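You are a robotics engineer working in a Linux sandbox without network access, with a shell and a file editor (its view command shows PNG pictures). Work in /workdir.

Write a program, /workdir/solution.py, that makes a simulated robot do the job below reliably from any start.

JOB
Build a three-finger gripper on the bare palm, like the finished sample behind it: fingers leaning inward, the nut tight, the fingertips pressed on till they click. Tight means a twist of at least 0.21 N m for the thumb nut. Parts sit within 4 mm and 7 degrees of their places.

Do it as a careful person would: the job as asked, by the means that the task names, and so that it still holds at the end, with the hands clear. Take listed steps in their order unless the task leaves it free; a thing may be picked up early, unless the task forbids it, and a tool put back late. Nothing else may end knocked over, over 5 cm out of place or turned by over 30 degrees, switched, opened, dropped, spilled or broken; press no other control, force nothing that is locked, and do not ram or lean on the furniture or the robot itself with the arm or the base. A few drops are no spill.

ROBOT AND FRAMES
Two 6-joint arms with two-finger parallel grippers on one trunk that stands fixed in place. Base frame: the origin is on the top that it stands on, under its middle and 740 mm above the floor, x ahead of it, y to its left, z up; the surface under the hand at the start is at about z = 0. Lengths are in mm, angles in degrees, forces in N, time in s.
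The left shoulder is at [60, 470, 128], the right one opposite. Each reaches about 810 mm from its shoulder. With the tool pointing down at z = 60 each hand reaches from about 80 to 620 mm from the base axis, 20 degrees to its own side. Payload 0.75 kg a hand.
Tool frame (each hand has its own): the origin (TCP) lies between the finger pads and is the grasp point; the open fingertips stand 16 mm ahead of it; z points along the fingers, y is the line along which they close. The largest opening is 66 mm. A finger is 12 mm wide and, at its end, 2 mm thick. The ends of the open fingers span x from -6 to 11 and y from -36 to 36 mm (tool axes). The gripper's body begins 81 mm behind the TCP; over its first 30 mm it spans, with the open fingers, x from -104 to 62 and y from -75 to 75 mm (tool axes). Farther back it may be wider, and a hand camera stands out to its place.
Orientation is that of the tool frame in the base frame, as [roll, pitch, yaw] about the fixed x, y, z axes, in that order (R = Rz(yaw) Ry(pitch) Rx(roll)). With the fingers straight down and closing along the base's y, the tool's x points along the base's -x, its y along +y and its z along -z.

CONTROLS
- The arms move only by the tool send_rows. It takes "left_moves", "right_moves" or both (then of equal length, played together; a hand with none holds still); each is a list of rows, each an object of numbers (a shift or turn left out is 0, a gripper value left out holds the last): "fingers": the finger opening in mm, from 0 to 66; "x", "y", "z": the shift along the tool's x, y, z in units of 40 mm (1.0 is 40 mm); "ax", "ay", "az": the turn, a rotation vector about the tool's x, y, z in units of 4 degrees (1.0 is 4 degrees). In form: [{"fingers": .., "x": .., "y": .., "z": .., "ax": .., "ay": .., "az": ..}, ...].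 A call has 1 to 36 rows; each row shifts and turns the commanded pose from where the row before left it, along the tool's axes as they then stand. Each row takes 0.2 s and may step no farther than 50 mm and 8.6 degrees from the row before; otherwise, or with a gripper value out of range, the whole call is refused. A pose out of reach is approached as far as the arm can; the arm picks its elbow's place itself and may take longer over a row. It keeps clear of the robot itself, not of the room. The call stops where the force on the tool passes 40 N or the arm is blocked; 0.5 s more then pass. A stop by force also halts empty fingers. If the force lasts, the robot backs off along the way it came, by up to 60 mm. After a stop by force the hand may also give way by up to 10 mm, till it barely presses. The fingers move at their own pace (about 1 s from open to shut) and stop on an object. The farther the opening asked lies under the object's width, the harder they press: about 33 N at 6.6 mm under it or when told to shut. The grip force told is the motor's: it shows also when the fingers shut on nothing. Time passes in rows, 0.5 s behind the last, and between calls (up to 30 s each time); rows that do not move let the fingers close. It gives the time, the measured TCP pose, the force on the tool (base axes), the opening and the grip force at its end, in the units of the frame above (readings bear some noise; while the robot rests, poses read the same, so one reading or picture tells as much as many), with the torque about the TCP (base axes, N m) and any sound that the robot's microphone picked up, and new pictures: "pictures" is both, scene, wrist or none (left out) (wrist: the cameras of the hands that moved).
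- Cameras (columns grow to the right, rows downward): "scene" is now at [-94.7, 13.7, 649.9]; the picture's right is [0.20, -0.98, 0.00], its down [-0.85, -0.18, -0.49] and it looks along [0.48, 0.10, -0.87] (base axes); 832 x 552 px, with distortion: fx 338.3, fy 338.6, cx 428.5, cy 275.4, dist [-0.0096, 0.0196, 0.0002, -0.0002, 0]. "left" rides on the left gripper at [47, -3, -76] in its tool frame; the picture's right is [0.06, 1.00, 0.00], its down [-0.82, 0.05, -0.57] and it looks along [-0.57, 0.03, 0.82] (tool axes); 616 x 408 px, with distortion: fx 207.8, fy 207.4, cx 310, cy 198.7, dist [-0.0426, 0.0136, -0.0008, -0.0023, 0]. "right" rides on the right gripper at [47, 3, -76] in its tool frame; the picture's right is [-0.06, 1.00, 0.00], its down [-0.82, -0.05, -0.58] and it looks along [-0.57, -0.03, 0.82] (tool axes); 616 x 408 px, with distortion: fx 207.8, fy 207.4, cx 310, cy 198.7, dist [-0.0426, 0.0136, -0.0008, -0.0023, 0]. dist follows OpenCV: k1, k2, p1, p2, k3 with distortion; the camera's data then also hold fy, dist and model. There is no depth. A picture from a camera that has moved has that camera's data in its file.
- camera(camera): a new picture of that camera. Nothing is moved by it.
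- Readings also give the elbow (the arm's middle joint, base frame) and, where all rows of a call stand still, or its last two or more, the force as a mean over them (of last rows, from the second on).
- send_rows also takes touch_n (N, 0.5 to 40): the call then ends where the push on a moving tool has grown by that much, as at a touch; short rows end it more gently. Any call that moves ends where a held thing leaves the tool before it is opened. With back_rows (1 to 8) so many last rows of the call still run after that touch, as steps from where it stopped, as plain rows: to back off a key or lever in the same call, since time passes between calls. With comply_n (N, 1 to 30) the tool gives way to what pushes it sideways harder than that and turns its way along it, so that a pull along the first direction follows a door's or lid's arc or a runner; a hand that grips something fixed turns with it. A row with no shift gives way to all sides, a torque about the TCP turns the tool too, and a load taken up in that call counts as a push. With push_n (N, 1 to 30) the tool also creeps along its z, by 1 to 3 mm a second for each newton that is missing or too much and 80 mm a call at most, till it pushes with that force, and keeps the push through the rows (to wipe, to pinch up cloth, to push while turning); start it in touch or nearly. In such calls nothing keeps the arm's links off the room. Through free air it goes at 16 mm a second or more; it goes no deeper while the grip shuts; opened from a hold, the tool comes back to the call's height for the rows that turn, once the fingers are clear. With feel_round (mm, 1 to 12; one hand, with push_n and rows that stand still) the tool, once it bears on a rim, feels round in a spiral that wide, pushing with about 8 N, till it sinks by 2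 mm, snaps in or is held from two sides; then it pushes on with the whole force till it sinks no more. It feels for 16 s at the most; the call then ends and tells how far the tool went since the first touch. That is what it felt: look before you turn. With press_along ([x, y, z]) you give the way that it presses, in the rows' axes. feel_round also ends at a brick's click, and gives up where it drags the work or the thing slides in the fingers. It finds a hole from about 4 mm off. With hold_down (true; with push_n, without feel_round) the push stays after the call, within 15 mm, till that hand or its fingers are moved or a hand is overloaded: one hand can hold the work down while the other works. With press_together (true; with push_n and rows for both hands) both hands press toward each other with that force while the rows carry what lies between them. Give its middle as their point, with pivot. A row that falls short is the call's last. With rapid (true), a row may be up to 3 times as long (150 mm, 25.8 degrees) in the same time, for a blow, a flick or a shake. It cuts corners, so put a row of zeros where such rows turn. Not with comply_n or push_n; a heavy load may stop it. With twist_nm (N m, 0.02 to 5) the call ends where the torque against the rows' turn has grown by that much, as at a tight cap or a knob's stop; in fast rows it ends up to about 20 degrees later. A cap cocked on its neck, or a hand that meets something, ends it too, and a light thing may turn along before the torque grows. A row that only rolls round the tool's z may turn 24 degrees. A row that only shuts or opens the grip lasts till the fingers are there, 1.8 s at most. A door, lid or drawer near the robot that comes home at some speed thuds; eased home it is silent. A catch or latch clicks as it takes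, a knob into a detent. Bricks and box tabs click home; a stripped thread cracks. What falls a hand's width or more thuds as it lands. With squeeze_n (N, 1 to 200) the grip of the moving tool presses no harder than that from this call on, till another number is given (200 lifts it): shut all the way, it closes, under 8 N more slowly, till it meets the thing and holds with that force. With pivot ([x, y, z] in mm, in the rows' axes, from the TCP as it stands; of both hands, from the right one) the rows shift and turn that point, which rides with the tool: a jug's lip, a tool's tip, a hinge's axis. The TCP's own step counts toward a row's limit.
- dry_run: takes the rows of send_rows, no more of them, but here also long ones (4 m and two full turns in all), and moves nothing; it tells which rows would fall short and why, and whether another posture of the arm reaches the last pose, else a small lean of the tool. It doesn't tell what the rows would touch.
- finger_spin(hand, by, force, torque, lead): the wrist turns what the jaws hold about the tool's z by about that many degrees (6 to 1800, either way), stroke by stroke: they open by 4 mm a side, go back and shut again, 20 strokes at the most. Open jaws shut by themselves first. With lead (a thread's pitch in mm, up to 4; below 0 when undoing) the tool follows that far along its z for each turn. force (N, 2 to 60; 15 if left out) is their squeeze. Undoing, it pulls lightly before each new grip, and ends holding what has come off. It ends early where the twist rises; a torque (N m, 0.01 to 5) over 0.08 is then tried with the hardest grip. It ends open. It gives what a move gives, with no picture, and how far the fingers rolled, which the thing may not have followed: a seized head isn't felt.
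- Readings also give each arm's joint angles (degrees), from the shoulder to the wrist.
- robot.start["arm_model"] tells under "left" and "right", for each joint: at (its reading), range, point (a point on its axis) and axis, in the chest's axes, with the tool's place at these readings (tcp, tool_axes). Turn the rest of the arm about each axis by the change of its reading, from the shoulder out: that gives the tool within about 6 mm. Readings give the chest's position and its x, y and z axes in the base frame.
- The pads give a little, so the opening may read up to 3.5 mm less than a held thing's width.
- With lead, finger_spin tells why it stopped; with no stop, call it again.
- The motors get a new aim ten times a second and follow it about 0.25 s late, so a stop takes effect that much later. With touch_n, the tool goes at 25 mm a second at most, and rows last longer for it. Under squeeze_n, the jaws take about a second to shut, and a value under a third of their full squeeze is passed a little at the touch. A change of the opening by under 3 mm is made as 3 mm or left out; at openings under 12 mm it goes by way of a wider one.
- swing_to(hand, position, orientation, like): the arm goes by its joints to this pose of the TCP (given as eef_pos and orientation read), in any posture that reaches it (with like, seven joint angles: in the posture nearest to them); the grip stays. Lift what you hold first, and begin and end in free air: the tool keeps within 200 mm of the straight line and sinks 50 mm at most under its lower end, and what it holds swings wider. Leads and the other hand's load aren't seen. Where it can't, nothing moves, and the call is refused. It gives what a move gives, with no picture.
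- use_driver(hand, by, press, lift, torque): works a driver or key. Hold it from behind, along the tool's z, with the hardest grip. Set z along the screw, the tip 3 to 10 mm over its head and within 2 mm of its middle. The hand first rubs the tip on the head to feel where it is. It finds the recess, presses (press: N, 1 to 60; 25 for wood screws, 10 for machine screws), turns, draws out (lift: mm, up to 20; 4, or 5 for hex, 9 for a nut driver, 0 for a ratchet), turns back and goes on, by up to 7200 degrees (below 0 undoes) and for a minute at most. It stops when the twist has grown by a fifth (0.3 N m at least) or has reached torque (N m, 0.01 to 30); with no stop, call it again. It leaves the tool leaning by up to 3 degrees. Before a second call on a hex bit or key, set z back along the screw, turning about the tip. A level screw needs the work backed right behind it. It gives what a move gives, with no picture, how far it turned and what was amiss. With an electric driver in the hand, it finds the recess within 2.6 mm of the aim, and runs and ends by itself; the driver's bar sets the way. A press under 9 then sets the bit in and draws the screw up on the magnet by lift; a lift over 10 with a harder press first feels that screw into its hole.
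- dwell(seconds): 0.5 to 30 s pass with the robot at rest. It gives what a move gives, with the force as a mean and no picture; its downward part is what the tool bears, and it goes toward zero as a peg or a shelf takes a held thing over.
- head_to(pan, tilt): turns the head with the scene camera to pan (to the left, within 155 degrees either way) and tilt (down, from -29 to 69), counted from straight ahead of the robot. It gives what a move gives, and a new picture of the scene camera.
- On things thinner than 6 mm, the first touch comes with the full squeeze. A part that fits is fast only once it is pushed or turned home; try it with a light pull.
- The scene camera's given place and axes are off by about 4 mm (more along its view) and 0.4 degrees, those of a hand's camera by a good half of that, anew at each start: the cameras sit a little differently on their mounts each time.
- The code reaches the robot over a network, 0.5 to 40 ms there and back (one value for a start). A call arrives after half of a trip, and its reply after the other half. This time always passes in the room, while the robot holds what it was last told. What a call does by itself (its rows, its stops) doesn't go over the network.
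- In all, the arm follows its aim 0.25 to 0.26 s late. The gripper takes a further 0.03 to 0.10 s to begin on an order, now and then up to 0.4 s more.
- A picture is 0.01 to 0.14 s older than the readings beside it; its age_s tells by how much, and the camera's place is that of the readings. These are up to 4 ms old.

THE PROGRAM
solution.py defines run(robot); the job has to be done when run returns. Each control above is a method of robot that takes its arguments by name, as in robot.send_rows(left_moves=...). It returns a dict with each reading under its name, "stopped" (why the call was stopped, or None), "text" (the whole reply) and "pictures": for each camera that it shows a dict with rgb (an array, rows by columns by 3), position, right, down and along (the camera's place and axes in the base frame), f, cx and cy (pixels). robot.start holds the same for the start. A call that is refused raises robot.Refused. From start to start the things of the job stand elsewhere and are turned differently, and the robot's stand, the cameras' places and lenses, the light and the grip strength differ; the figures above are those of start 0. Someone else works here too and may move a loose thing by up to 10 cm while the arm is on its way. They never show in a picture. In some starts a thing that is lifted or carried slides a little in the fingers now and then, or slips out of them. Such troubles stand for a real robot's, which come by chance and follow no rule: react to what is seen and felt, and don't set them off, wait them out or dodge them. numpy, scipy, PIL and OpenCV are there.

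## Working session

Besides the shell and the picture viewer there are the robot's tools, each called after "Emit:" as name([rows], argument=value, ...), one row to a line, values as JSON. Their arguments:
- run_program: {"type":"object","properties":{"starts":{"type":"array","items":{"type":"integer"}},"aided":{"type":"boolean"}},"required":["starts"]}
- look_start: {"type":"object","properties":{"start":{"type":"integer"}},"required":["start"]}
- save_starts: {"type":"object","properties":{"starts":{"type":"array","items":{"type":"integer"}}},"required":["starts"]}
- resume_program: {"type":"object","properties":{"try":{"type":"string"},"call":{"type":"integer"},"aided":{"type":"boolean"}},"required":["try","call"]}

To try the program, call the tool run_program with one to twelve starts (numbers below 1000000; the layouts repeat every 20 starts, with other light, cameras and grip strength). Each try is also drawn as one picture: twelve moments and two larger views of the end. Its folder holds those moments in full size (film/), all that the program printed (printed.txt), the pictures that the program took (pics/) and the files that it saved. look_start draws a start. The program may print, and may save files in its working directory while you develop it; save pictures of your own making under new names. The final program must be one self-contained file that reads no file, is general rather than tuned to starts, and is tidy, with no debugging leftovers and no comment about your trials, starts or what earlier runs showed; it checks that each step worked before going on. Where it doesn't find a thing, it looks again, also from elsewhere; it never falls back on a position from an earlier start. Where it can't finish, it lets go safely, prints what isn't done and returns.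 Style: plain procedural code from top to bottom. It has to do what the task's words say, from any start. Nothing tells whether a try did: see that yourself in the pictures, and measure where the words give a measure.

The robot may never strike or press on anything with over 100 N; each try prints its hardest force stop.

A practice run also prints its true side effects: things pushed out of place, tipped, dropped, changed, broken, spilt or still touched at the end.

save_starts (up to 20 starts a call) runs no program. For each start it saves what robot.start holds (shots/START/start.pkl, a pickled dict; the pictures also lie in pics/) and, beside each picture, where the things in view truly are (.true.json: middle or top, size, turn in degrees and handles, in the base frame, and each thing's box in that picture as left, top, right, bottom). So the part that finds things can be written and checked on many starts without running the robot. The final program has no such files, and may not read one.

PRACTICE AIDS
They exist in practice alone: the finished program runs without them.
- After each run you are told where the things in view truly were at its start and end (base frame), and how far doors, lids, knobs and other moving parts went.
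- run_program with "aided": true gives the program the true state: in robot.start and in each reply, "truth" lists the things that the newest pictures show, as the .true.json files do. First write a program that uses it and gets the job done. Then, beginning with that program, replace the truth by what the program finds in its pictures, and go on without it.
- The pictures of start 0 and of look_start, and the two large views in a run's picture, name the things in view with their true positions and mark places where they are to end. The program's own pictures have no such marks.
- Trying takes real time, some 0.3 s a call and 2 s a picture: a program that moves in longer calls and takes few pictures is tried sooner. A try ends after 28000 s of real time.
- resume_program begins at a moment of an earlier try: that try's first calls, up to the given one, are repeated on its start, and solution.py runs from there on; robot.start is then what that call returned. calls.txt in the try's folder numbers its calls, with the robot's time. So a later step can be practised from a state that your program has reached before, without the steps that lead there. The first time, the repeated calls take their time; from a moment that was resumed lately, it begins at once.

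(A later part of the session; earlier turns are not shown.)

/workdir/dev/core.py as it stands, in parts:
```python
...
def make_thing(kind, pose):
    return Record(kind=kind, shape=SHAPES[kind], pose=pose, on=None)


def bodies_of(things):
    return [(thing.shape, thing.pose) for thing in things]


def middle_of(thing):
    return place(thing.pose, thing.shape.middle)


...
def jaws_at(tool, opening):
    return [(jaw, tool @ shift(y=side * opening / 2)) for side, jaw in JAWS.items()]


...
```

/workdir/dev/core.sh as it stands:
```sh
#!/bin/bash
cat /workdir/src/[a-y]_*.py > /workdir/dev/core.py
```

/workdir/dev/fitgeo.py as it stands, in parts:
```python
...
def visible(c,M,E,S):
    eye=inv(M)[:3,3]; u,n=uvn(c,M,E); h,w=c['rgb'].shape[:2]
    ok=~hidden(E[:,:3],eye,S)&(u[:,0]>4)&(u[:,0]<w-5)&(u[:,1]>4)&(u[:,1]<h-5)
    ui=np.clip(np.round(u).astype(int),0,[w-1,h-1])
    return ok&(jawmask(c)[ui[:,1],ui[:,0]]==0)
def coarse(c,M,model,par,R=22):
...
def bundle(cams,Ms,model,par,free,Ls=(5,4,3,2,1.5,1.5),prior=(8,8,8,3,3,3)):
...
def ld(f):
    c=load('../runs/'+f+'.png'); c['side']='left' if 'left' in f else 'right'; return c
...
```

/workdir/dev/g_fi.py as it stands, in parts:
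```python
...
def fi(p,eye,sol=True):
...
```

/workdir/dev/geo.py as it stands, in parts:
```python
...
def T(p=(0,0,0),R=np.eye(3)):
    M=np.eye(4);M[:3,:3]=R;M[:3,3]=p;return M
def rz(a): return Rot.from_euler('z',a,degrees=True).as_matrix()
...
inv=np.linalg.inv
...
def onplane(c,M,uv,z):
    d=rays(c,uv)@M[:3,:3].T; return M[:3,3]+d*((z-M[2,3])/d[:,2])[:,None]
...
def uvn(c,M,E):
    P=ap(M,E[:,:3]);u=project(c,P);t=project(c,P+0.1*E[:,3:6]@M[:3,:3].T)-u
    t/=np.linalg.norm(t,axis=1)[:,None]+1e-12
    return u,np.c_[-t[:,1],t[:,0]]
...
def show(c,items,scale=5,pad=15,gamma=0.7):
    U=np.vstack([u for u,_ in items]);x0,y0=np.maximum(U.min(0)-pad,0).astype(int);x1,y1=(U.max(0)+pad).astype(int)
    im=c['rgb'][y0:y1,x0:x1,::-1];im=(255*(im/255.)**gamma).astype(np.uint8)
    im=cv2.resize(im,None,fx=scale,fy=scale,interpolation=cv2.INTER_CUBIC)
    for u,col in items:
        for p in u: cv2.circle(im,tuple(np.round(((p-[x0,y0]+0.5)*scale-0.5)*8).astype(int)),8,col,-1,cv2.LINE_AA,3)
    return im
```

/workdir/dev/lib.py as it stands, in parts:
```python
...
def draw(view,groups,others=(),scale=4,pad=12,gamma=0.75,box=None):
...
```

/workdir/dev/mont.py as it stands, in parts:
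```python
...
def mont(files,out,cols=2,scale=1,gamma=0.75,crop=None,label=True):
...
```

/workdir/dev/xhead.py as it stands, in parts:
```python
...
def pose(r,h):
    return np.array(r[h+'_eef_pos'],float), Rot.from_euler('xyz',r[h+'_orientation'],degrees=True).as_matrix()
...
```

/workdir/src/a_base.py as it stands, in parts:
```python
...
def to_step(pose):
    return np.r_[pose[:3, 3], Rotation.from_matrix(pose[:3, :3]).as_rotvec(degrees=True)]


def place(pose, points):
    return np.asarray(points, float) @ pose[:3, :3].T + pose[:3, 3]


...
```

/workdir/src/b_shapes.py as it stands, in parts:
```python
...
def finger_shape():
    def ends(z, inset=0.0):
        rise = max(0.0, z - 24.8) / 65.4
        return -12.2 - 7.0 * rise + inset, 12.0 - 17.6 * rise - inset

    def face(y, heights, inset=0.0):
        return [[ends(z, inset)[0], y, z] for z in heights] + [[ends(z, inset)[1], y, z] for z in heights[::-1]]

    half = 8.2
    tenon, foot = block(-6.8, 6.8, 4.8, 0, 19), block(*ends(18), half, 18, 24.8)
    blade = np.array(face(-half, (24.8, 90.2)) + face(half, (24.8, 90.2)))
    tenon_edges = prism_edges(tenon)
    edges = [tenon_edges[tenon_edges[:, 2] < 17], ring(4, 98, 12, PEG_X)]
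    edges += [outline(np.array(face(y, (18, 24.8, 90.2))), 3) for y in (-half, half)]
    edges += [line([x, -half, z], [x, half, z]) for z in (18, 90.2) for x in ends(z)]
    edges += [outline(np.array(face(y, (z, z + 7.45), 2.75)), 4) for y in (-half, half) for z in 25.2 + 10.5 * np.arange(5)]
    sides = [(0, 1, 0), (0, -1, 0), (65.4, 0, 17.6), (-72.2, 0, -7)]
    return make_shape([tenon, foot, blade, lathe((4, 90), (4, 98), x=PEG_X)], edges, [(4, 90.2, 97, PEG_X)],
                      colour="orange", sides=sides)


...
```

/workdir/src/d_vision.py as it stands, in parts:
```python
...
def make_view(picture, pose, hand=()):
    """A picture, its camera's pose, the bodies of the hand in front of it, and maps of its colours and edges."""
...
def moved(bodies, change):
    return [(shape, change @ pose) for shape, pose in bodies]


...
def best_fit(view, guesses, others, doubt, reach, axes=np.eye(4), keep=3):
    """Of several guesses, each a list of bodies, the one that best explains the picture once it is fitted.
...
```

```bash
cd /workdir; for d in $(ls -d runs/* | tail -3); do echo $d; cat $d/out.txt | cut -c1-190; done
```

```text
runs/010_start15
stand [575.26 186.66  -0.01] 0.16 1.0
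sample [575.26 186.66  -0.01] 0.16 1.0
palm [299.47 -20.9   -0.29] 7.75 1.0
plate [ 65.55 106.85  -0.08] 0.0 1.0
knuckle [155.03 102.6   -0.04] -15.64 1.0
knuckle [242.1  319.66  -0.02] 128.32 1.0
knuckle [306.59 314.66  -0.03] 72.45 1.0
nut [285.34 213.78  -0.  ] -0.0 1.0
holder [ 388.96 -236.4    -0.09] 128.71 1.0
finger [ 421.45 -278.65    5.88] -51.28 1.0
tip [ 279.58 -164.78   -0.01] 0.0 1.0
tip [ 187.86 -194.01   -0.01] 0.0 1.0
tip [128.73 -69.03  -0.  ] 0.0 1.0
left palm 0.97 209.43 0.91 [-3.7  -8.2  -4.68  0.37  0.21 -0.65] mount [-0.86 -0.42  0.25  0.06  0.15 -0.11] 0.98
  misfit [ 0.02 -0.07  0.03  0.18  0.05 -0.  ] [ 0.52 -0.94  0.77  0.11 -0.19 -0.08  0.   -0.    0.   -0.   -0.    0.    1.3  -5.22 -0.05]
left palm 0.99 198.6 0.91 [-0.85 -0.92 -0.06 -0.09  0.01 -0.06] mount [-0.84 -0.54  0.2  -0.04  0.12 -0.11] 0.96
  misfit [-0.44 -0.21 -0.02 -0.1  -0.12 -0.08] [ 0.45 -1.05  0.95  0.27 -0.2  -1.16 -0.   -0.   -0.    0.    0.   -0.    0.63 -4.75  0.93]
left palm 0.74 176.83 0.85 [ 1.76  2.94 -1.69 -0.   -0.16  0.35] mount [-0.85 -0.45  0.25  0.04  0.13 -0.14] 1.0
  misfit [ 0.91  0.77 -0.56 -1.73 -0.69  0.42] [ 0.24 -0.69  0.36  0.55 -0.03 -1.79 -0.   -0.   -0.    0.    0.    0.    1.   -6.11  1.42]
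left palm 0.85 183.96 0.84 [-1.56 -1.33 -0.33 -0.36  0.47 -0.01] mount [-0.81 -0.51  0.22  0.    0.13 -0.11] 1.0
  misfit [-0.75 -0.95 -0.6  -1.77  0.82  0.48] [ 0.27 -0.67  0.35  0.57 -0.17 -1.55 -0.    0.   -0.    0.   -0.    0.    1.33 -7.06  1.23]
left palm 0.97 196.73 0.91 [ 0.05  0.65 -0.27 -0.23 -0.44 -0.12] mount [-0.84 -0.37  0.11  0.04  0.11 -0.16] 1.0
  misfit [-0.    0.68 -0.28 -0.85 -1.55 -0.41] [ 0.29 -0.74  0.44  0.53 -0.17 -1.59 -0.    0.    0.   -0.    0.   -0.    1.14 -6.53  1.27]
right palm 1.0 195.48 0.91 [-4.94 -5.02 -0.2  -0.77  0.28 -4.22] mount [-0.54 -2.48  0.25  0.02 -0.07 -0.19] 0.96
  misfit [-0.03  0.06  0.02 -0.19 -0.08 -0.18] [-0.07 -0.83  0.52  0.51 -0.21 -1.29 -0.15 -0.18  0.3   0.86 -0.92 -3.95 -2.47 -7.62  0.79]
right palm 0.98 199.51 0.91 [ 0.76 -2.54 -0.11  0.2  -0.12 -0.05] mount [-0.59 -2.41  0.16  0.02 -0.02 -0.18] 0.97
  misfit [ 0.75 -1.82  0.02  0.56 -0.34  0.03] [-0.3  -0.79  0.44  0.51 -0.2  -1.35  0.08 -0.4   0.66  0.86 -0.98 -3.61 -4.56 -8.62  0.62]
right palm 0.93 210.45 0.87 [-0.53  0.54  0.08  0.1  -0.56 -0.53] mount [-0.54 -2.37  0.11  0.03 -0.07 -0.16] 0.94
  misfit [-0.92  0.76 -0.13  0.47 -1.07 -1.42] [-0.48 -0.88  0.58  0.51 -0.22 -1.23  0.16 -0.49  0.81  0.9  -0.96 -3.31 -6.27 -8.52  0.31]
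right palm 0.81 186.93 0.83 [-1.14 -0.59 -0.89 -0.45 -0.2   0.01] mount [-0.59 -2.48  0.25 -0.   -0.04 -0.22] 0.96
  misfit [-0.98 -0.19 -0.62 -1.22 -0.82 -0.09] [-0.52 -0.93  0.66  0.51 -0.23 -1.17  0.21 -0.45  0.7   0.85 -0.88 -3.07 -6.69 -8.28  0.2 ]
right palm 0.98 195.88 0.91 [-2.49 -0.76 -0.05 -0.01  0.12 -0.01] mount [-0.55 -2.51  0.28  0.01 -0.06 -0.2 ] 0.97
  misfit [-2.66 -0.88  0.07 -0.06  0.25 -0.04] [-0.59 -0.9   0.62  0.51 -0.22 -1.2   0.23 -0.54  0.83  0.8  -0.95 -3.01 -7.32 -8.68  0.16]
  misfit [ 0.11  0.49  0.11  1.26 -0.5  -0.13] [-0.58 -1.    0.76  0.51 -0.24 -1.08  0.34 -0.64  0.69  0.8  -0.92 -2.63 -7.33 -7.98  0.04]
runs/010_start19
stand [623.63 268.55   0.12] -4.87 1.0
sample [623.63 268.55   0.12] -4.87 1.0
palm [361.22 110.2   -0.22] 3.34 1.0
plate [357.21 309.51  -0.03] 0.0 1.0
knuckle [452.3  257.78  -0.02] -66.53 1.0
knuckle [129.03 259.64  -0.05] 141.54 1.0
knuckle [223.58 122.59  -0.04] 96.05 1.0
nut [284.12 407.81  -0.01] 0.0 1.0
holder [ 383.11 -126.18   -0.13] 117.84 1.0
finger [ 405.49 -172.53    5.8 ] -61.3 1.0
finger [ 379.25 -125.45    5.89] -63.22 1.0
finger [355.26 -77.34   5.94] -62.51 1.0
tip [ 200.38 -115.09   -0.01] -0.0 1.0
tip [217.28 -31.64  -0.02] 0.0 1.0
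tip [ 282.71 -208.68   -0.02] -0.0 1.0
left palm 0.86 179.67 0.91 [-5.82 -4.34 -2.02 -0.31 -0.68  0.31] mount [ 1.76  0.39  0.45  0.01  0.25 -0.12] 0.98
  misfit [-0.04  0.02 -0.03 -0.07 -0.14  0.03] [ 0.99  0.18 -0.69 -0.41  1.14  0.42  0.   -0.    0.    0.   -0.   -0.   -2.87  1.25  0.92]
left palm 0.91 187.52 0.91 [ 0.02  4.86  0.36  0.16  0.04 -0.  ] mount [ 1.71  0.34  0.55 -0.    0.28 -0.14] 0.94
  misfit [ 0.31  1.66  0.58 -0.65  0.99 -0.02] [ 0.94 -0.49  0.41 -0.42  0.56  2.47 -0.   -0.   -0.    0.   -0.    0.   -3.85  4.95 -1.14]
left palm 0.62 145.03 0.85 [ 1.76 -0.87 -0.29  1.41 -0.6  -0.04] mount [ 1.77  0.31  0.48 -0.04  0.24 -0.18] 0.99
  misfit [ 0.65 -1.22 -0.99  1.77 -0.3  -1.08] [ 1.03 -0.59  0.49 -0.63  0.36  1.28 -0.    0.    0.    0.    0.   -0.   -3.84  3.49 -0.01]
left palm 0.69 167.82 0.84 [ 1.16 -2.74  1.08 -0.74 -1.02  0.46] mount [ 1.83  0.34  0.5  -0.01  0.22 -0.15] 0.98
  misfit [-0.22 -2.57 -0.05 -2.37 -2.46  1.21] [ 0.97 -0.76  0.81 -0.46  0.25  0.64  0.    0.   -0.    0.    0.    0.   -4.38  3.72  0.55]
left palm 0.92 183.32 0.91 [ 3.31 -0.81 -0.25 -0.37 -0.29  0.05] mount [ 1.7   0.48  0.3   0.01  0.26 -0.21] 0.98
  misfit [ 3.43 -0.89 -0.36 -1.33 -0.86  0.04] [ 0.94 -0.71  0.74 -0.49  0.35  0.85 -0.   -0.    0.    0.    0.    0.   -4.04  3.52  0.36]
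right palm 0.95 220.07 0.91 [-3.04  9.23 -2.42  2.05  1.27 -0.56] mount [ 0.33 -2.79 -4.    0.01 -0.15 -0.06] 0.99
  misfit [-0.01 -0.03 -0.04  0.18 -0.01  0.01] [ 0.63 -0.62  0.57 -0.49  0.42  0.51  0.41 -0.45  0.02 -1.8   1.52 -0.74 -4.89  2.07  0.61]
right palm 0.99 222.48 0.91 [ 1.67 -5.72 -1.18  0.3  -0.22 -0.04] mount [ 0.38 -2.75 -3.96  0.05 -0.17 -0.04] 1.0
  misfit [ 1.4  -3.85 -0.72  0.32 -0.16  0.18] [ 0.5  -0.61  0.55 -0.5   0.42  0.48  0.66  0.5  -1.94 -1.89  2.8  -0.43 -5.73  1.36  0.51]
right palm 0.99 247.97 0.83 [-0.6   7.54  6.35  0.57 -0.01  0.46] mount [ 0.35 -2.75 -3.98  0.04 -0.15 -0.04] 1.0
  misfit [-1.87  1.1   2.06 -0.17  0.53 -1.88] [-0.11 -0.61  0.54 -0.5   0.42  0.49  0.94 -1.71  2.33 -2.28  0.49  0.31 -9.72 -1.57 -0.11]
right palm 0.91 204.18 0.84 [-2.04 -0.12 -2.3  -0.27 -0.12  0.82] mount [ 0.39 -2.76 -3.96  0.04 -0.17 -0.06] 0.99
  misfit [-1.01  0.32 -1.6  -0.83 -0.97  1.35] [ 0.   -0.62  0.56 -0.49  0.42  0.52  0.91 -1.31  1.52 -2.39  0.98  0.45 -9.02 -0.94 -0.03]
right palm 0.98 223.55 0.91 [-6.79 -1.75 -3.01 -0.22 -0.07 -0.05] mount [ 0.33 -2.8  -3.94  0.03 -0.14 -0.04] 0.98
  misfit [-7.66 -2.11 -3.42 -0.71 -0.53 -0.19] [-0.14 -0.62  0.56 -0.5   0.42  0.51  0.9  -1.43  1.65 -2.48  0.92  0.59 -9.95 -1.65 -0.17]
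  misfit [-0.11 -0.4  -0.76  0.24 -0.91 -0.19] [-0.1  -0.67  0.63 -0.48  0.41  0.62  0.94 -0.68  0.43 -2.51  1.28  0.67 -9.73 -1.07 -0.26]
runs/010_start3
stand [553.56 170.3    0.05] -1.2 1.0
sample [553.56 170.3    0.05] -1.2 1.0
palm [263.15 -44.16  -0.09] 117.15 1.0
plate [294.01 115.    -0.07] 0.0 1.0
knuckle [330.53 318.84  -0.04] -71.0 1.0
knuckle [435.89  19.33  -0.04] 23.49 1.0
knuckle [423.92  96.01  -0.04] 26.05 1.0
nut [203.76 118.65  -0.02] -0.0 1.0
holder [ 390.32 -246.82   -0.13] 103.7 1.0
finger [ 375.23 -192.41    5.89] -75.65 1.0
finger [ 386.09 -244.3     5.89] -77.45 1.0
finger [ 399.17 -296.14    5.88] -76.59 1.0
tip [  96.43 -298.61   -0.02] -0.0 1.0
tip [ 134.64 -103.73   -0.01] 0.0 1.0
tip [ 262.98 -205.58   -0.01] -0.0 1.0
left palm 0.97 207.1 0.91 [-4.71  0.81 -4.08  4.65 -0.57  7.43] mount [-0.92 -0.8  -3.12  0.02  0.08  0.09] 1.0
  misfit [-0.05 -0.    0.01  0.19 -0.13  0.07] [-2.79 -0.57  0.57  4.24  0.11  2.37 -0.    0.   -0.   -0.    0.    0.   -3.3  -0.45  2.65]
left palm 1.0 203.22 0.91 [ 2.56  3.67 -0.62  0.33  0.02 -0.04] mount [-0.93 -0.83 -3.14  0.01  0.08  0.09] 0.98
  misfit [ 2.19  2.17 -0.49  0.48 -0.11 -0.02] [-2.85 -0.66  0.67  4.6   0.19  0.85  0.    0.   -0.   -0.   -0.   -0.   -1.04  0.11  4.11]
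left palm 0.95 245.21 0.8 [-2.96 -1.25  2.3   0.86  0.54 -0.36] mount [-0.91 -0.8  -3.12  0.02  0.07  0.09] 0.97
  misfit [ 0.24 -1.46  0.89  0.63  0.29 -0.98] [-2.84 -1.18  1.68  4.57 -0.42  2.2  -0.    0.    0.    0.   -0.    0.   -0.39 -0.81  2.62]
left palm 0.96 213.9 0.85 [ 0.89  1.09 -2.15  0.29  0.04  0.32] mount [-0.9  -0.79 -3.14  0.03  0.07  0.09] 1.0
  misfit [-0.    0.47 -1.6   1.2   1.08  0.91] [-2.77 -0.95  1.26  4.45 -0.33  2.39 -0.   -0.    0.    0.    0.    0.   -1.9  -0.61  2.63]
left palm 1.0 203.56 0.91 [ 3.33 -2.75 -1.53 -0.03  0.42  0.01] mount [-0.91 -0.79 -3.15  0.02  0.07  0.08] 1.0
  misfit [ 3.63 -2.9  -1.56  0.21  1.59  0.02] [-2.78 -1.22  1.63  4.37 -0.42  2.36  0.    0.    0.    0.    0.    0.    0.11 -0.78  2.66]
right palm 0.9 219.9 0.91 [ -2.05 -17.02   1.2   -1.2    0.33   2.14] mount [ 0.35 -1.68  3.05 -0.01 -0.14  0.08] 0.98
  misfit [ 0.01 -0.06  0.01  0.13  0.03  0.07] [-2.19 -0.41  0.58  4.35 -0.12  2.47  0.26 -0.85  1.33  0.71  0.35  1.8  -1.79 -5.74  3.17]
right palm 0.96 198.61 0.91 [ 2.19 -3.58  0.29 -0.74 -0.12 -0.  ] mount [ 0.31 -1.52  2.86  0.02 -0.08  0.12] 0.99
  misfit [ 0.63 -0.65 -0.51 -0.93 -0.76  0.07] [ -1.6   -0.43   0.6    4.35  -0.12   2.46  -0.26   0.33  -0.55   0.83   1.46   0.65  -2.18 -11.4    3.76]
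right palm 0.78 176.49 0.87 [-1.62  1.03 -1.05  0.2  -0.04  0.14] mount [ 0.23 -1.54  2.78 -0.04 -0.07  0.12] 0.8
  misfit [-0.91  0.11 -0.15  0.37 -0.38  0.82] [ -1.5   -0.39   0.55   4.35  -0.11   2.41  -0.34   0.61  -1.04   0.84   1.72   0.49  -2.49 -12.34   3.92]
right palm 0.73 171.64 0.83 [ 2.27  0.03  2.28 -0.59  0.31 -0.23] mount [ 0.2  -1.56  3.    0.02 -0.07  0.03] 0.92
  misfit [ 0.72  0.49  0.99 -1.23  0.81 -0.54] [ -1.73  -0.37   0.52   4.35  -0.11   2.4   -0.37   0.33  -0.55   1.08   1.61   0.56  -2.43 -10.14   3.7 ]
right palm 0.99 190.4 0.91 [-0.39 -1.04  0.45  0.18 -0.04  0.02] mount [ 0.33 -1.74  3.1  -0.04 -0.12  0.11] 1.0
  misfit [-0.39 -1.17  0.5   0.73 -0.17  0.08] [ -1.69  -0.38   0.54   4.35  -0.11   2.41  -0.38   0.37  -0.61   1.09   1.62   0.53  -2.39 -10.53   3.73]
  misfit [-0.94  0.29  0.01 -0.41 -1.03  0.13] [ -1.72  -0.35   0.49   4.35  -0.1    2.38  -0.38  -0.4    0.05   1.08   1.38   0.36  -2.59 -10.19   3.74]
```

```bash
cd /workdir/dev; export OMP_NUM_THREADS=1 OPENBLAS_NUM_THREADS=1; cat > t_close.py <<'E'
from lib import *
def load(run):
    shots,things=pickle.load(open(f'../runs/{run}/log.pkl','rb'))
    things=[make_thing(k,p) for k,p in things]
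    return [(k,make_view(p,tool@m,jaws_at(tool,o)),tool) for k,p,tool,m,o in shots],things
if __name__=='__main__':
  ims=[]
  for run in ('010_start3','010_start19'):
    V,things=load(run)
    for k,v,tool in V:
        t=min([t for t in things if t.kind==k],key=lambda t:norm(middle_of(t)-place(tool,(0,0,60))))
        group=[t] if k=='tip' else [x for x in things if x.kind in('finger','holder')]
        rest=[x for x in things if not any(x is g for g in group)]
        group.sort(key=lambda x:x is not t)
        f=best_fit(v,[bodies_of(group)],bodies_of(rest),(10,10,2,.6,.6,4),24)
        B=moved(bodies_of(group),f.change)
        g=best_fit(v,[B[:1]],B[1:]+bodies_of(rest),(2,2,1,2,2,3),3)
        print(k,'%.2f %.2f'%(f.share,g.share),to_step(inv(t.pose)@f.pose),to_step(inv(f.pose)@g.pose))
        ims.append(draw(v,[[(t.shape,g.pose)]],B[1:],scale=440))
  mont.mont(ims,'/tmp/a.png',6,1,1)
E
python3 t_close.py
```

```text
finger 0.44 0.71 [ 6.19 -0.73  1.79 -1.11 -0.58  0.13] [-0.55  2.07  0.34  1.38  0.28 -1.52]
finger 0.54 0.77 [ 5.75 -0.2   2.61 -0.4   1.07  0.21] [ 4.18  1.49  1.33  0.01 -2.76  4.05]
finger 0.51 0.51 [ 4.45 -0.25  3.3   0.01  0.36  0.36] [-0.48  0.64  0.5   0.31  0.27  0.26]
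tip 0.77 0.78 [-6.68 -3.46 -0.47  0.17 -0.15  0.  ] [ 0.03  0.03 -0.02  0.33 -0.11  0.  ]
tip 0.44 0.46 [-6.42 -3.41 -0.88  0.14  0.01 -0.  ] [ 0.06  0.16 -0.04  0.66  0.07  0.  ]
tip 0.70 0.70 [-7.6  -2.86 -0.58  0.23 -0.16  0.  ] [ 0.05  0.04  0.    0.24 -0.28 -0.  ]
finger 0.66 0.84 [ 3.89 -2.64  3.01 -0.69 -0.61 -0.47] [-0.67  1.39  0.31  0.59  0.33 -1.07]
finger 0.54 0.76 [ 3.95 -3.36  2.49 -0.91  0.78 -0.78] [ 4.47  0.83  1.23 -0.31 -2.77  5.26]
finger 0.70 0.76 [ 2.7  -3.42  2.56 -0.51  0.63 -0.5 ] [-0.35 -0.25  0.39 -0.44  0.1   1.  ]
tip 0.82 0.85 [-3.16 -6.24  0.99  0.13 -0.23  0.01] [-0.04  0.05  0.35  0.23 -0.52  0.  ]
tip 0.09 0.18 [21.41 11.96  2.4   0.01  0.01  0.  ] [ 1.21  0.7   0.44  0.32  0.34 -0.  ]
tip 0.03 0.03 [14.17 -6.74 -0.27 -0.01  0.07 -0.  ] [-0.22  0.44  0.01 -0.1  -0.1   0.  ]
```

View /tmp/a.png

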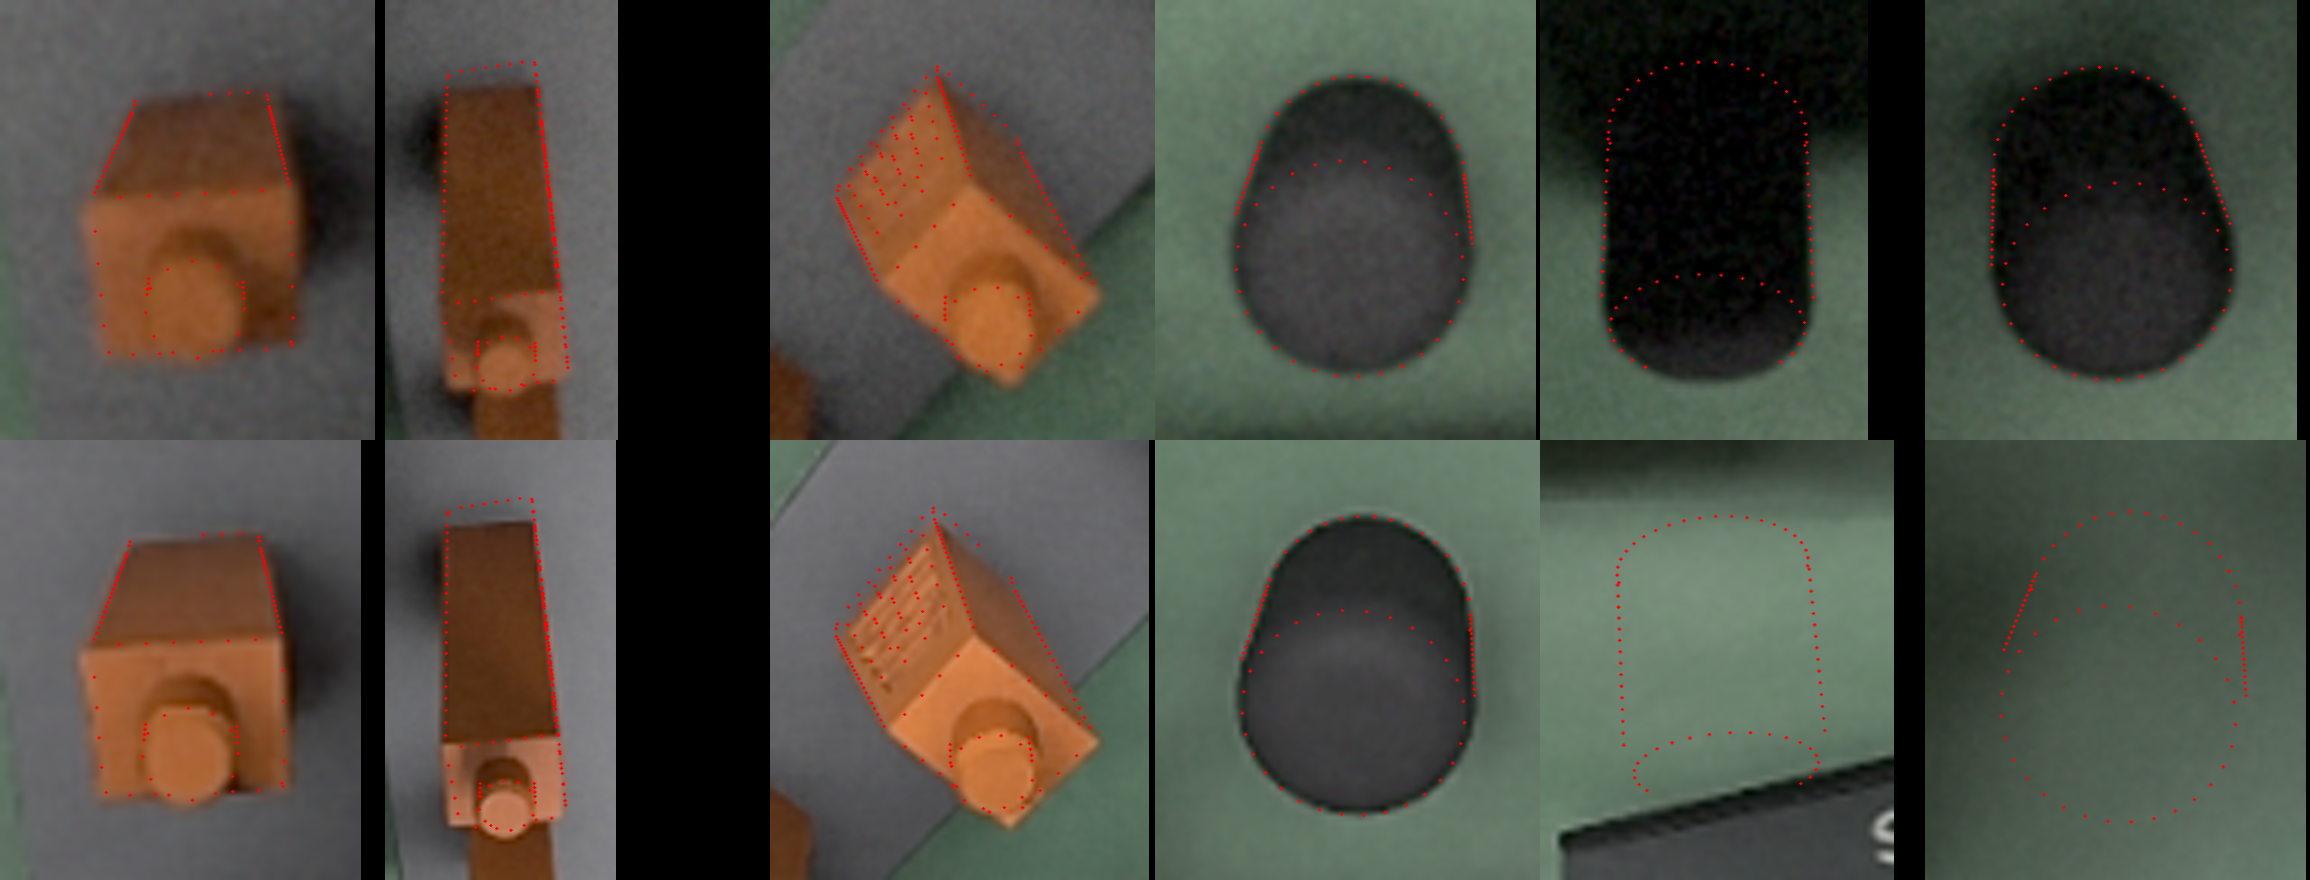

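```bash
cd /workdir; cat dev/g_fi.py | head -50; python3 dev/mont.py runs/004_start0/pics/049_right.png -o /tmp/a1.png -c 1 -s 4 --crop 220 90 400 330;  python3 dev/mont.py runs/005_start6/pics/{006,011,016,021}_right.png -o /tmp/a2.png -c 2 -s 2 --crop 160 20 470 260; python3 dev/mont.py /tmp/a1.png /tmp/a2.png -o /tmp/a.png -g 1
```

```text
from fitgeo import *
import mont
def fi(p,eye,sol=True):
    w=9;z0=p['z0'];zk=p['zk'];z1=p['z1']
    prof=[(p['xa'],z0),(p['xb'],z0),(p['xb'],zk),(p['xd'],z1),(p['xc'],z1),(p['xa'],zk)]
    A=np.array([[x,-w,z] for x,z in prof]);B=A*[1,-1,1]
    Tn=box(-p['tx'],p['tx'],-p['ty'],p['ty'],0,z0);c=(p['px'],0)
    E=[seg(V[i],V[(i+1)%6],n) for V in (A,B) for i,n in enumerate((5,2,14,4,14,2))]+[seg(A[i],B[i],4) for i in (0,1,3,4)]+[boxedges(Tn,4,top=False),circ(p['pr'],p['h'],12,c),sil(p['pr'],z1,p['h']-1,3,eye,c)]
    for k in range(5):
        za=p['wz']+k*p['wp'];zb=za+p['wh']
        xl=lambda z:p['xa']+(p['xc']-p['xa'])*(z-zk)/(z1-zk)+p['wm'];xr=lambda z:p['xb']+(p['xd']-p['xb'])*(z-zk)/(z1-zk)-p['wm']
        for y in (-w,w): E.append(loop(np.array([[xl(za),y,za],[xr(za),y,za],[xr(zb),y,zb],[xl(zb),y,zb]]),3))
    return np.vstack(E),[solid(np.vstack([A[:3],B[:3],A[5:],B[5:]])),solid(np.vstack([A[2:],B[2:]])),solid(Tn),solid(cyl(p['pr'],z1,p['h'],c))] if sol else None
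par=dict(z0=18,zk=24,z1=89,xa=-12,xb=12,xc=-19,xd=-5,tx=7,ty=5,px=-12,pr=4.5,h=98,wz=25,wp=10,wh=7,wm=2.5)
if __name__=='__main__':
    Rl=rz(70)@Rot.from_euler('x',90,degrees=True).as_matrix()
    c=ld('005_start6/pics/006_right'); 
    pts=onplane(c,c['T'],[[200+x/3,70+y/3] for x,y in [(428,126),(493,152),(372,205),(487,248),(220,520),(280,545),(243,560)]],18); print(pts.round(1))
    ez=(pts[2]+pts[3])/2-(pts[0]+pts[1])/2; exx=pts[3]-pts[2]; exx/=np.linalg.norm(exx); ez-=exx*(ez@exx); ez/=np.linalg.norm(ez); Rl=np.c_[exx,np.cross(ez,exx),ez]; print(Rl.round(2), np.degrees(np.arctan2(exx[1],exx[0])))
    L=T([318,-156,9],Rl)@T([3.5,0,-49])
    up=lambda x,y,a:T([x,y,6],rz(a))@T([3.5,0,0])
    fs=[('005_start6/pics/%03d_right'%i,L) for i in (6,11,16,21)]+[('004_start0/pics/035_right',up(474,-280,-67)),('003_start0/pics/029_right',up(474,-280,-67))]
    cams=[ld(f) for f,_ in fs[:5]];Ms=[inv(c['T'])@P for c,(_,P) in zip(cams,fs)]
    par,Ms=bundle(cams,Ms,fi,par,[k for k in par if k!='h'],Ls=(4,3,3,2,2,1.5,1.5))
    draw(cams,Ms,fi,par,'/tmp/a.png',3,3,5)
```

View /tmp/a.png

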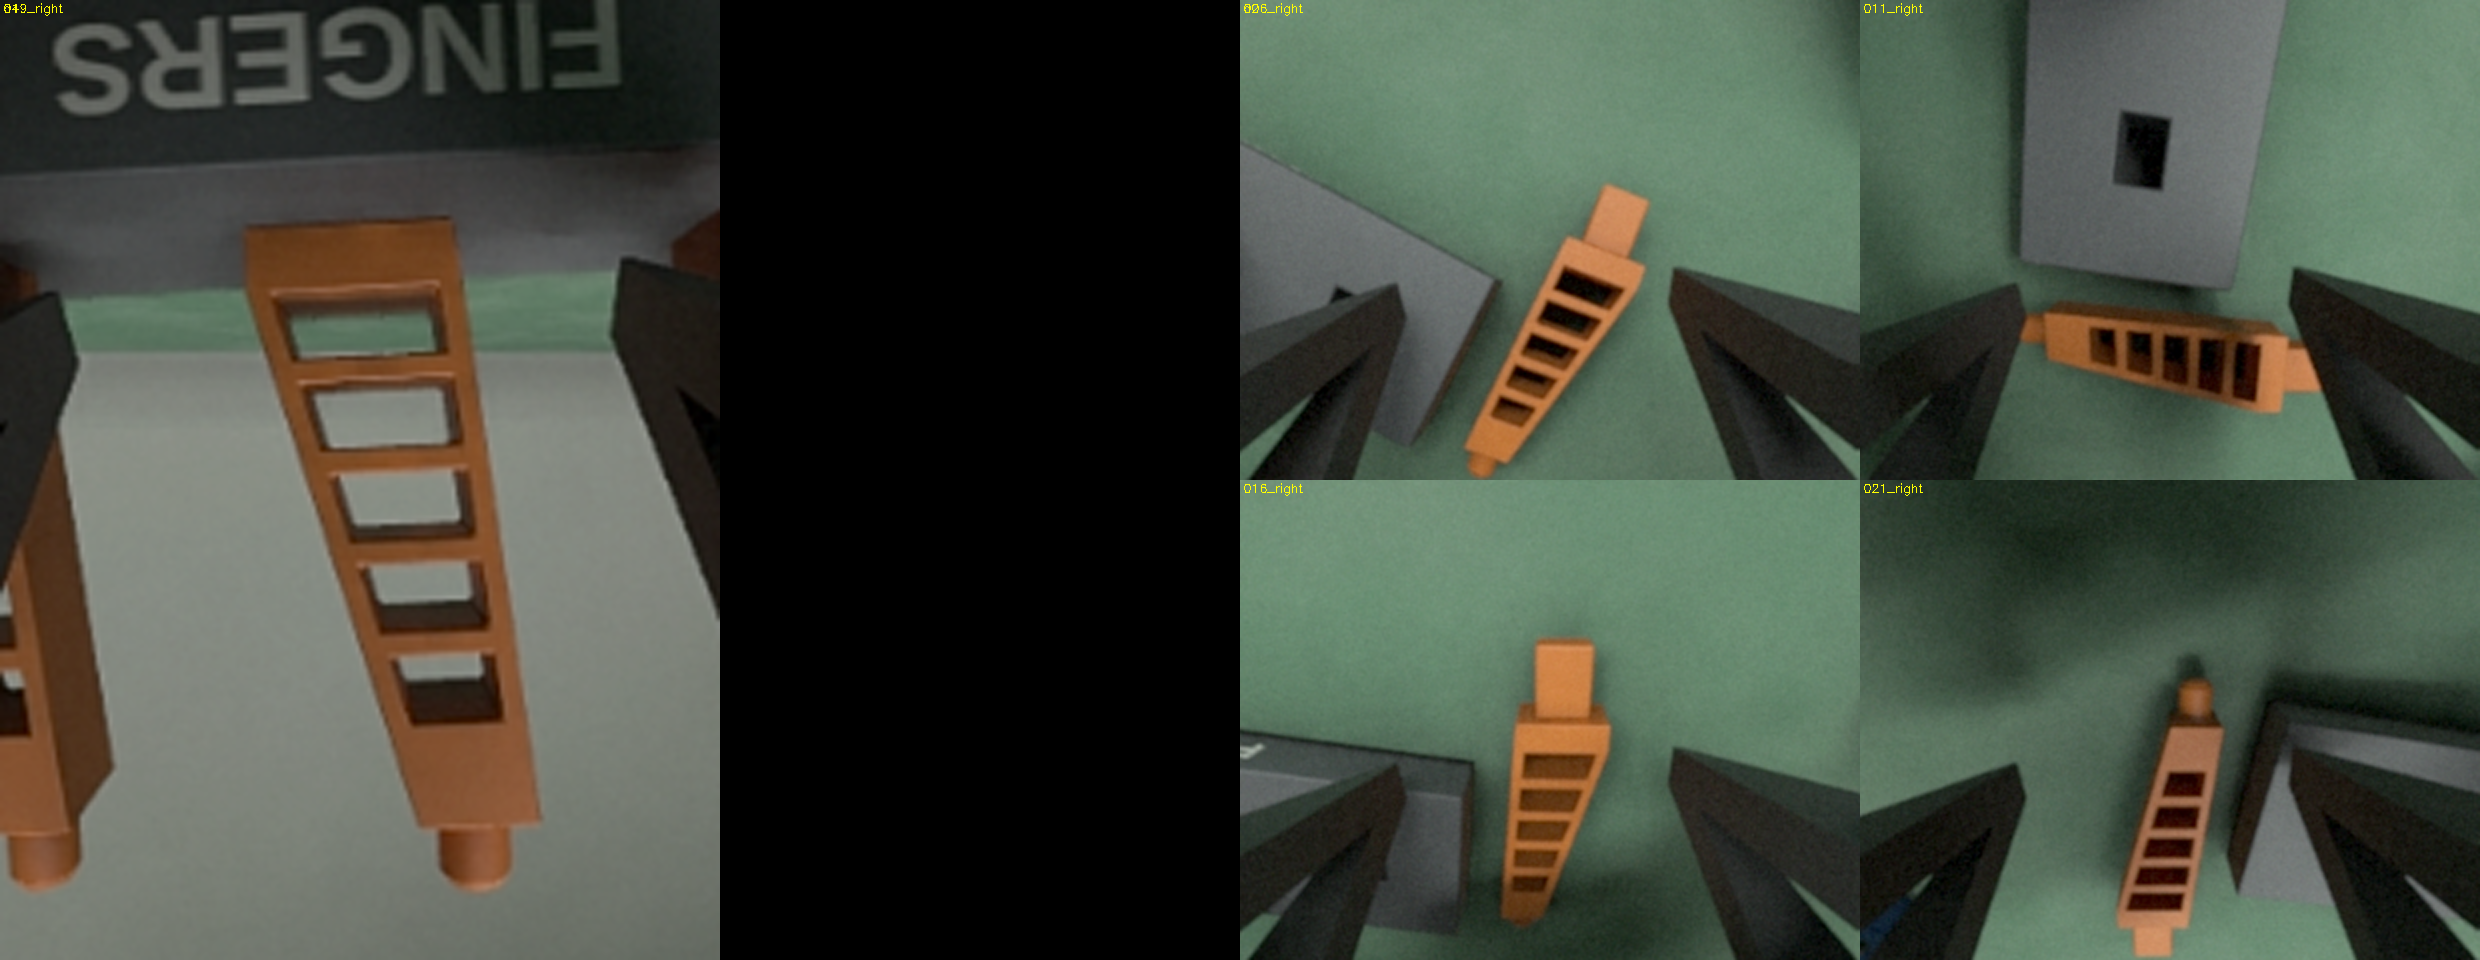

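```bash
cd /workdir/dev; export OMP_NUM_THREADS=1 OPENBLAS_NUM_THREADS=1; sed -i 's/half = 8.2/half = 9.0/' ../src/b_shapes.py; ./core.sh; cat > g_fi2.py <<'E'
import lib,t_close,pickle
import g_fi,fitgeo
from fitgeo import *
cams=[];Ms=[]
for run in ('010_start3','010_start19'):
    shots,things=pickle.load(open(f'../runs/{run}/log.pkl','rb'));V,things=t_close.load(run)
    for (k,v,tool),s in zip(V,shots):
        if k!='finger':continue
        t=min([t for t in things if t.kind==k],key=lambda t:lib.norm(lib.middle_of(t)-lib.place(tool,(0,0,60))))
        h=[x for x in things if x.kind=='holder'][0];fs=[x for x in things if x.kind=='finger']
        f=lib.best_fit(v,[lib.bodies_of([h])],[],(10,10,2,.6,.6,4),24)
        P=min([f.pose@s for s in lib.SLOTS],key=lambda P:lib.norm(lib.to_step(inv(P)@t.pose)))
        g=lib.best_fit(v,[[(t.shape,P)]],[(h.shape,f.pose)],(1,1,.5,1.5,1.5,2),3)
        print('%.2f %.2f'%(f.share,g.share),f.pose[2,3].round(2),lib.to_step(inv(P)@g.pose))
        c=dict(s[1]);c['side']='right';cams.append(c);Ms.append(v.back@g.pose)
Rl=np.array([[0.34,0.94,0],[0,0,1],[0.94,-0.34,0]])
c=ld('005_start6/pics/006_right')
pts=onplane(c,c['T'],[[200+x/3,70+y/3] for x,y in [(428,126),(493,152),(372,205),(487,248)]],18)
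ez=(pts[2]+pts[3])/2-(pts[0]+pts[1])/2; exx=pts[3]-pts[2]; exx/=np.linalg.norm(exx); ez-=exx*(ez@exx); ez/=np.linalg.norm(ez); Rl=np.c_[exx,np.cross(ez,exx),ez]
L=T([318,-156,9],Rl)@T([3.5,0,-49]);up=lambda x,y,a:T([x,y,6],rz(a))@T([3.5,0,0])
fs=[('005_start6/pics/%03d_right'%i,L) for i in (6,11,16,21)]+[('004_start0/pics/035_right',up(474,-280,-67))]
n=len(cams)
for f,P in fs:
    c=ld(f);cams.append(c);Ms.append(coarse(c,inv(c['T'])@P,g_fi.fi,g_fi.par))
fitgeo.coarse=lambda c,M,*a:M
par=dict(g_fi.par,z1=90,zk=24.5,wp=10.5,wh=7.5,xd=-5.4,pr=4.2)
par,Ms=bundle(cams,Ms,g_fi.fi,par,[k for k in par if k!='h'],Ls=(3,3,2,2,1.5,1.5,1.5),prior=(3,3,3,2,2,2))
import mont
ims=[]
for c,M in zip(cams,Ms):
    E,S=g_fi.fi(par,inv(M)[:3,3]); u,nn=uvn(c,M,E[visible(c,M,E,S)]); ims.append(show(c,[(u,(0,0,255))],400/np.ptp(u,axis=0).max(),5))
mont.mont(ims,'/tmp/a.png',4,1,1)
E
python3 g_fi2.py
```

```text
0.77 0.86 -0.54 [0.19 0.36 0.02 0.85 0.32 0.11]
0.77 0.80 -1.54 [ 1.02 -0.39  0.11  0.29 -1.02  1.21]
0.74 0.54 -1.62 [ 0.68 -0.24  0.32 -0.22  0.35 -0.95]
0.87 0.87 -0.21 [ 0.61  0.07 -0.05  0.08  0.28  0.  ]
0.83 0.90 -2.72 [ 0.72 -0.28  0.05 -0.06  0.68  0.3 ]
0.73 0.82 0.79 [-0.83 -0.76  0.01  0.48  0.46 -0.56]
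med res 0.162 {'z0': 17.88, 'zk': 24.51, 'z1': 89.31, 'xa': -12.47, 'xb': 12.05, 'xc': -18.85, 'xd': -4.96, 'tx': 6.67, 'ty': 4.37, 'px': -11.84, 'pr': 4.33, 'h': 98.0, 'wz': 25.33, 'wp': 10.57, 'wh': 7.47, 'wm': 2.8}
```

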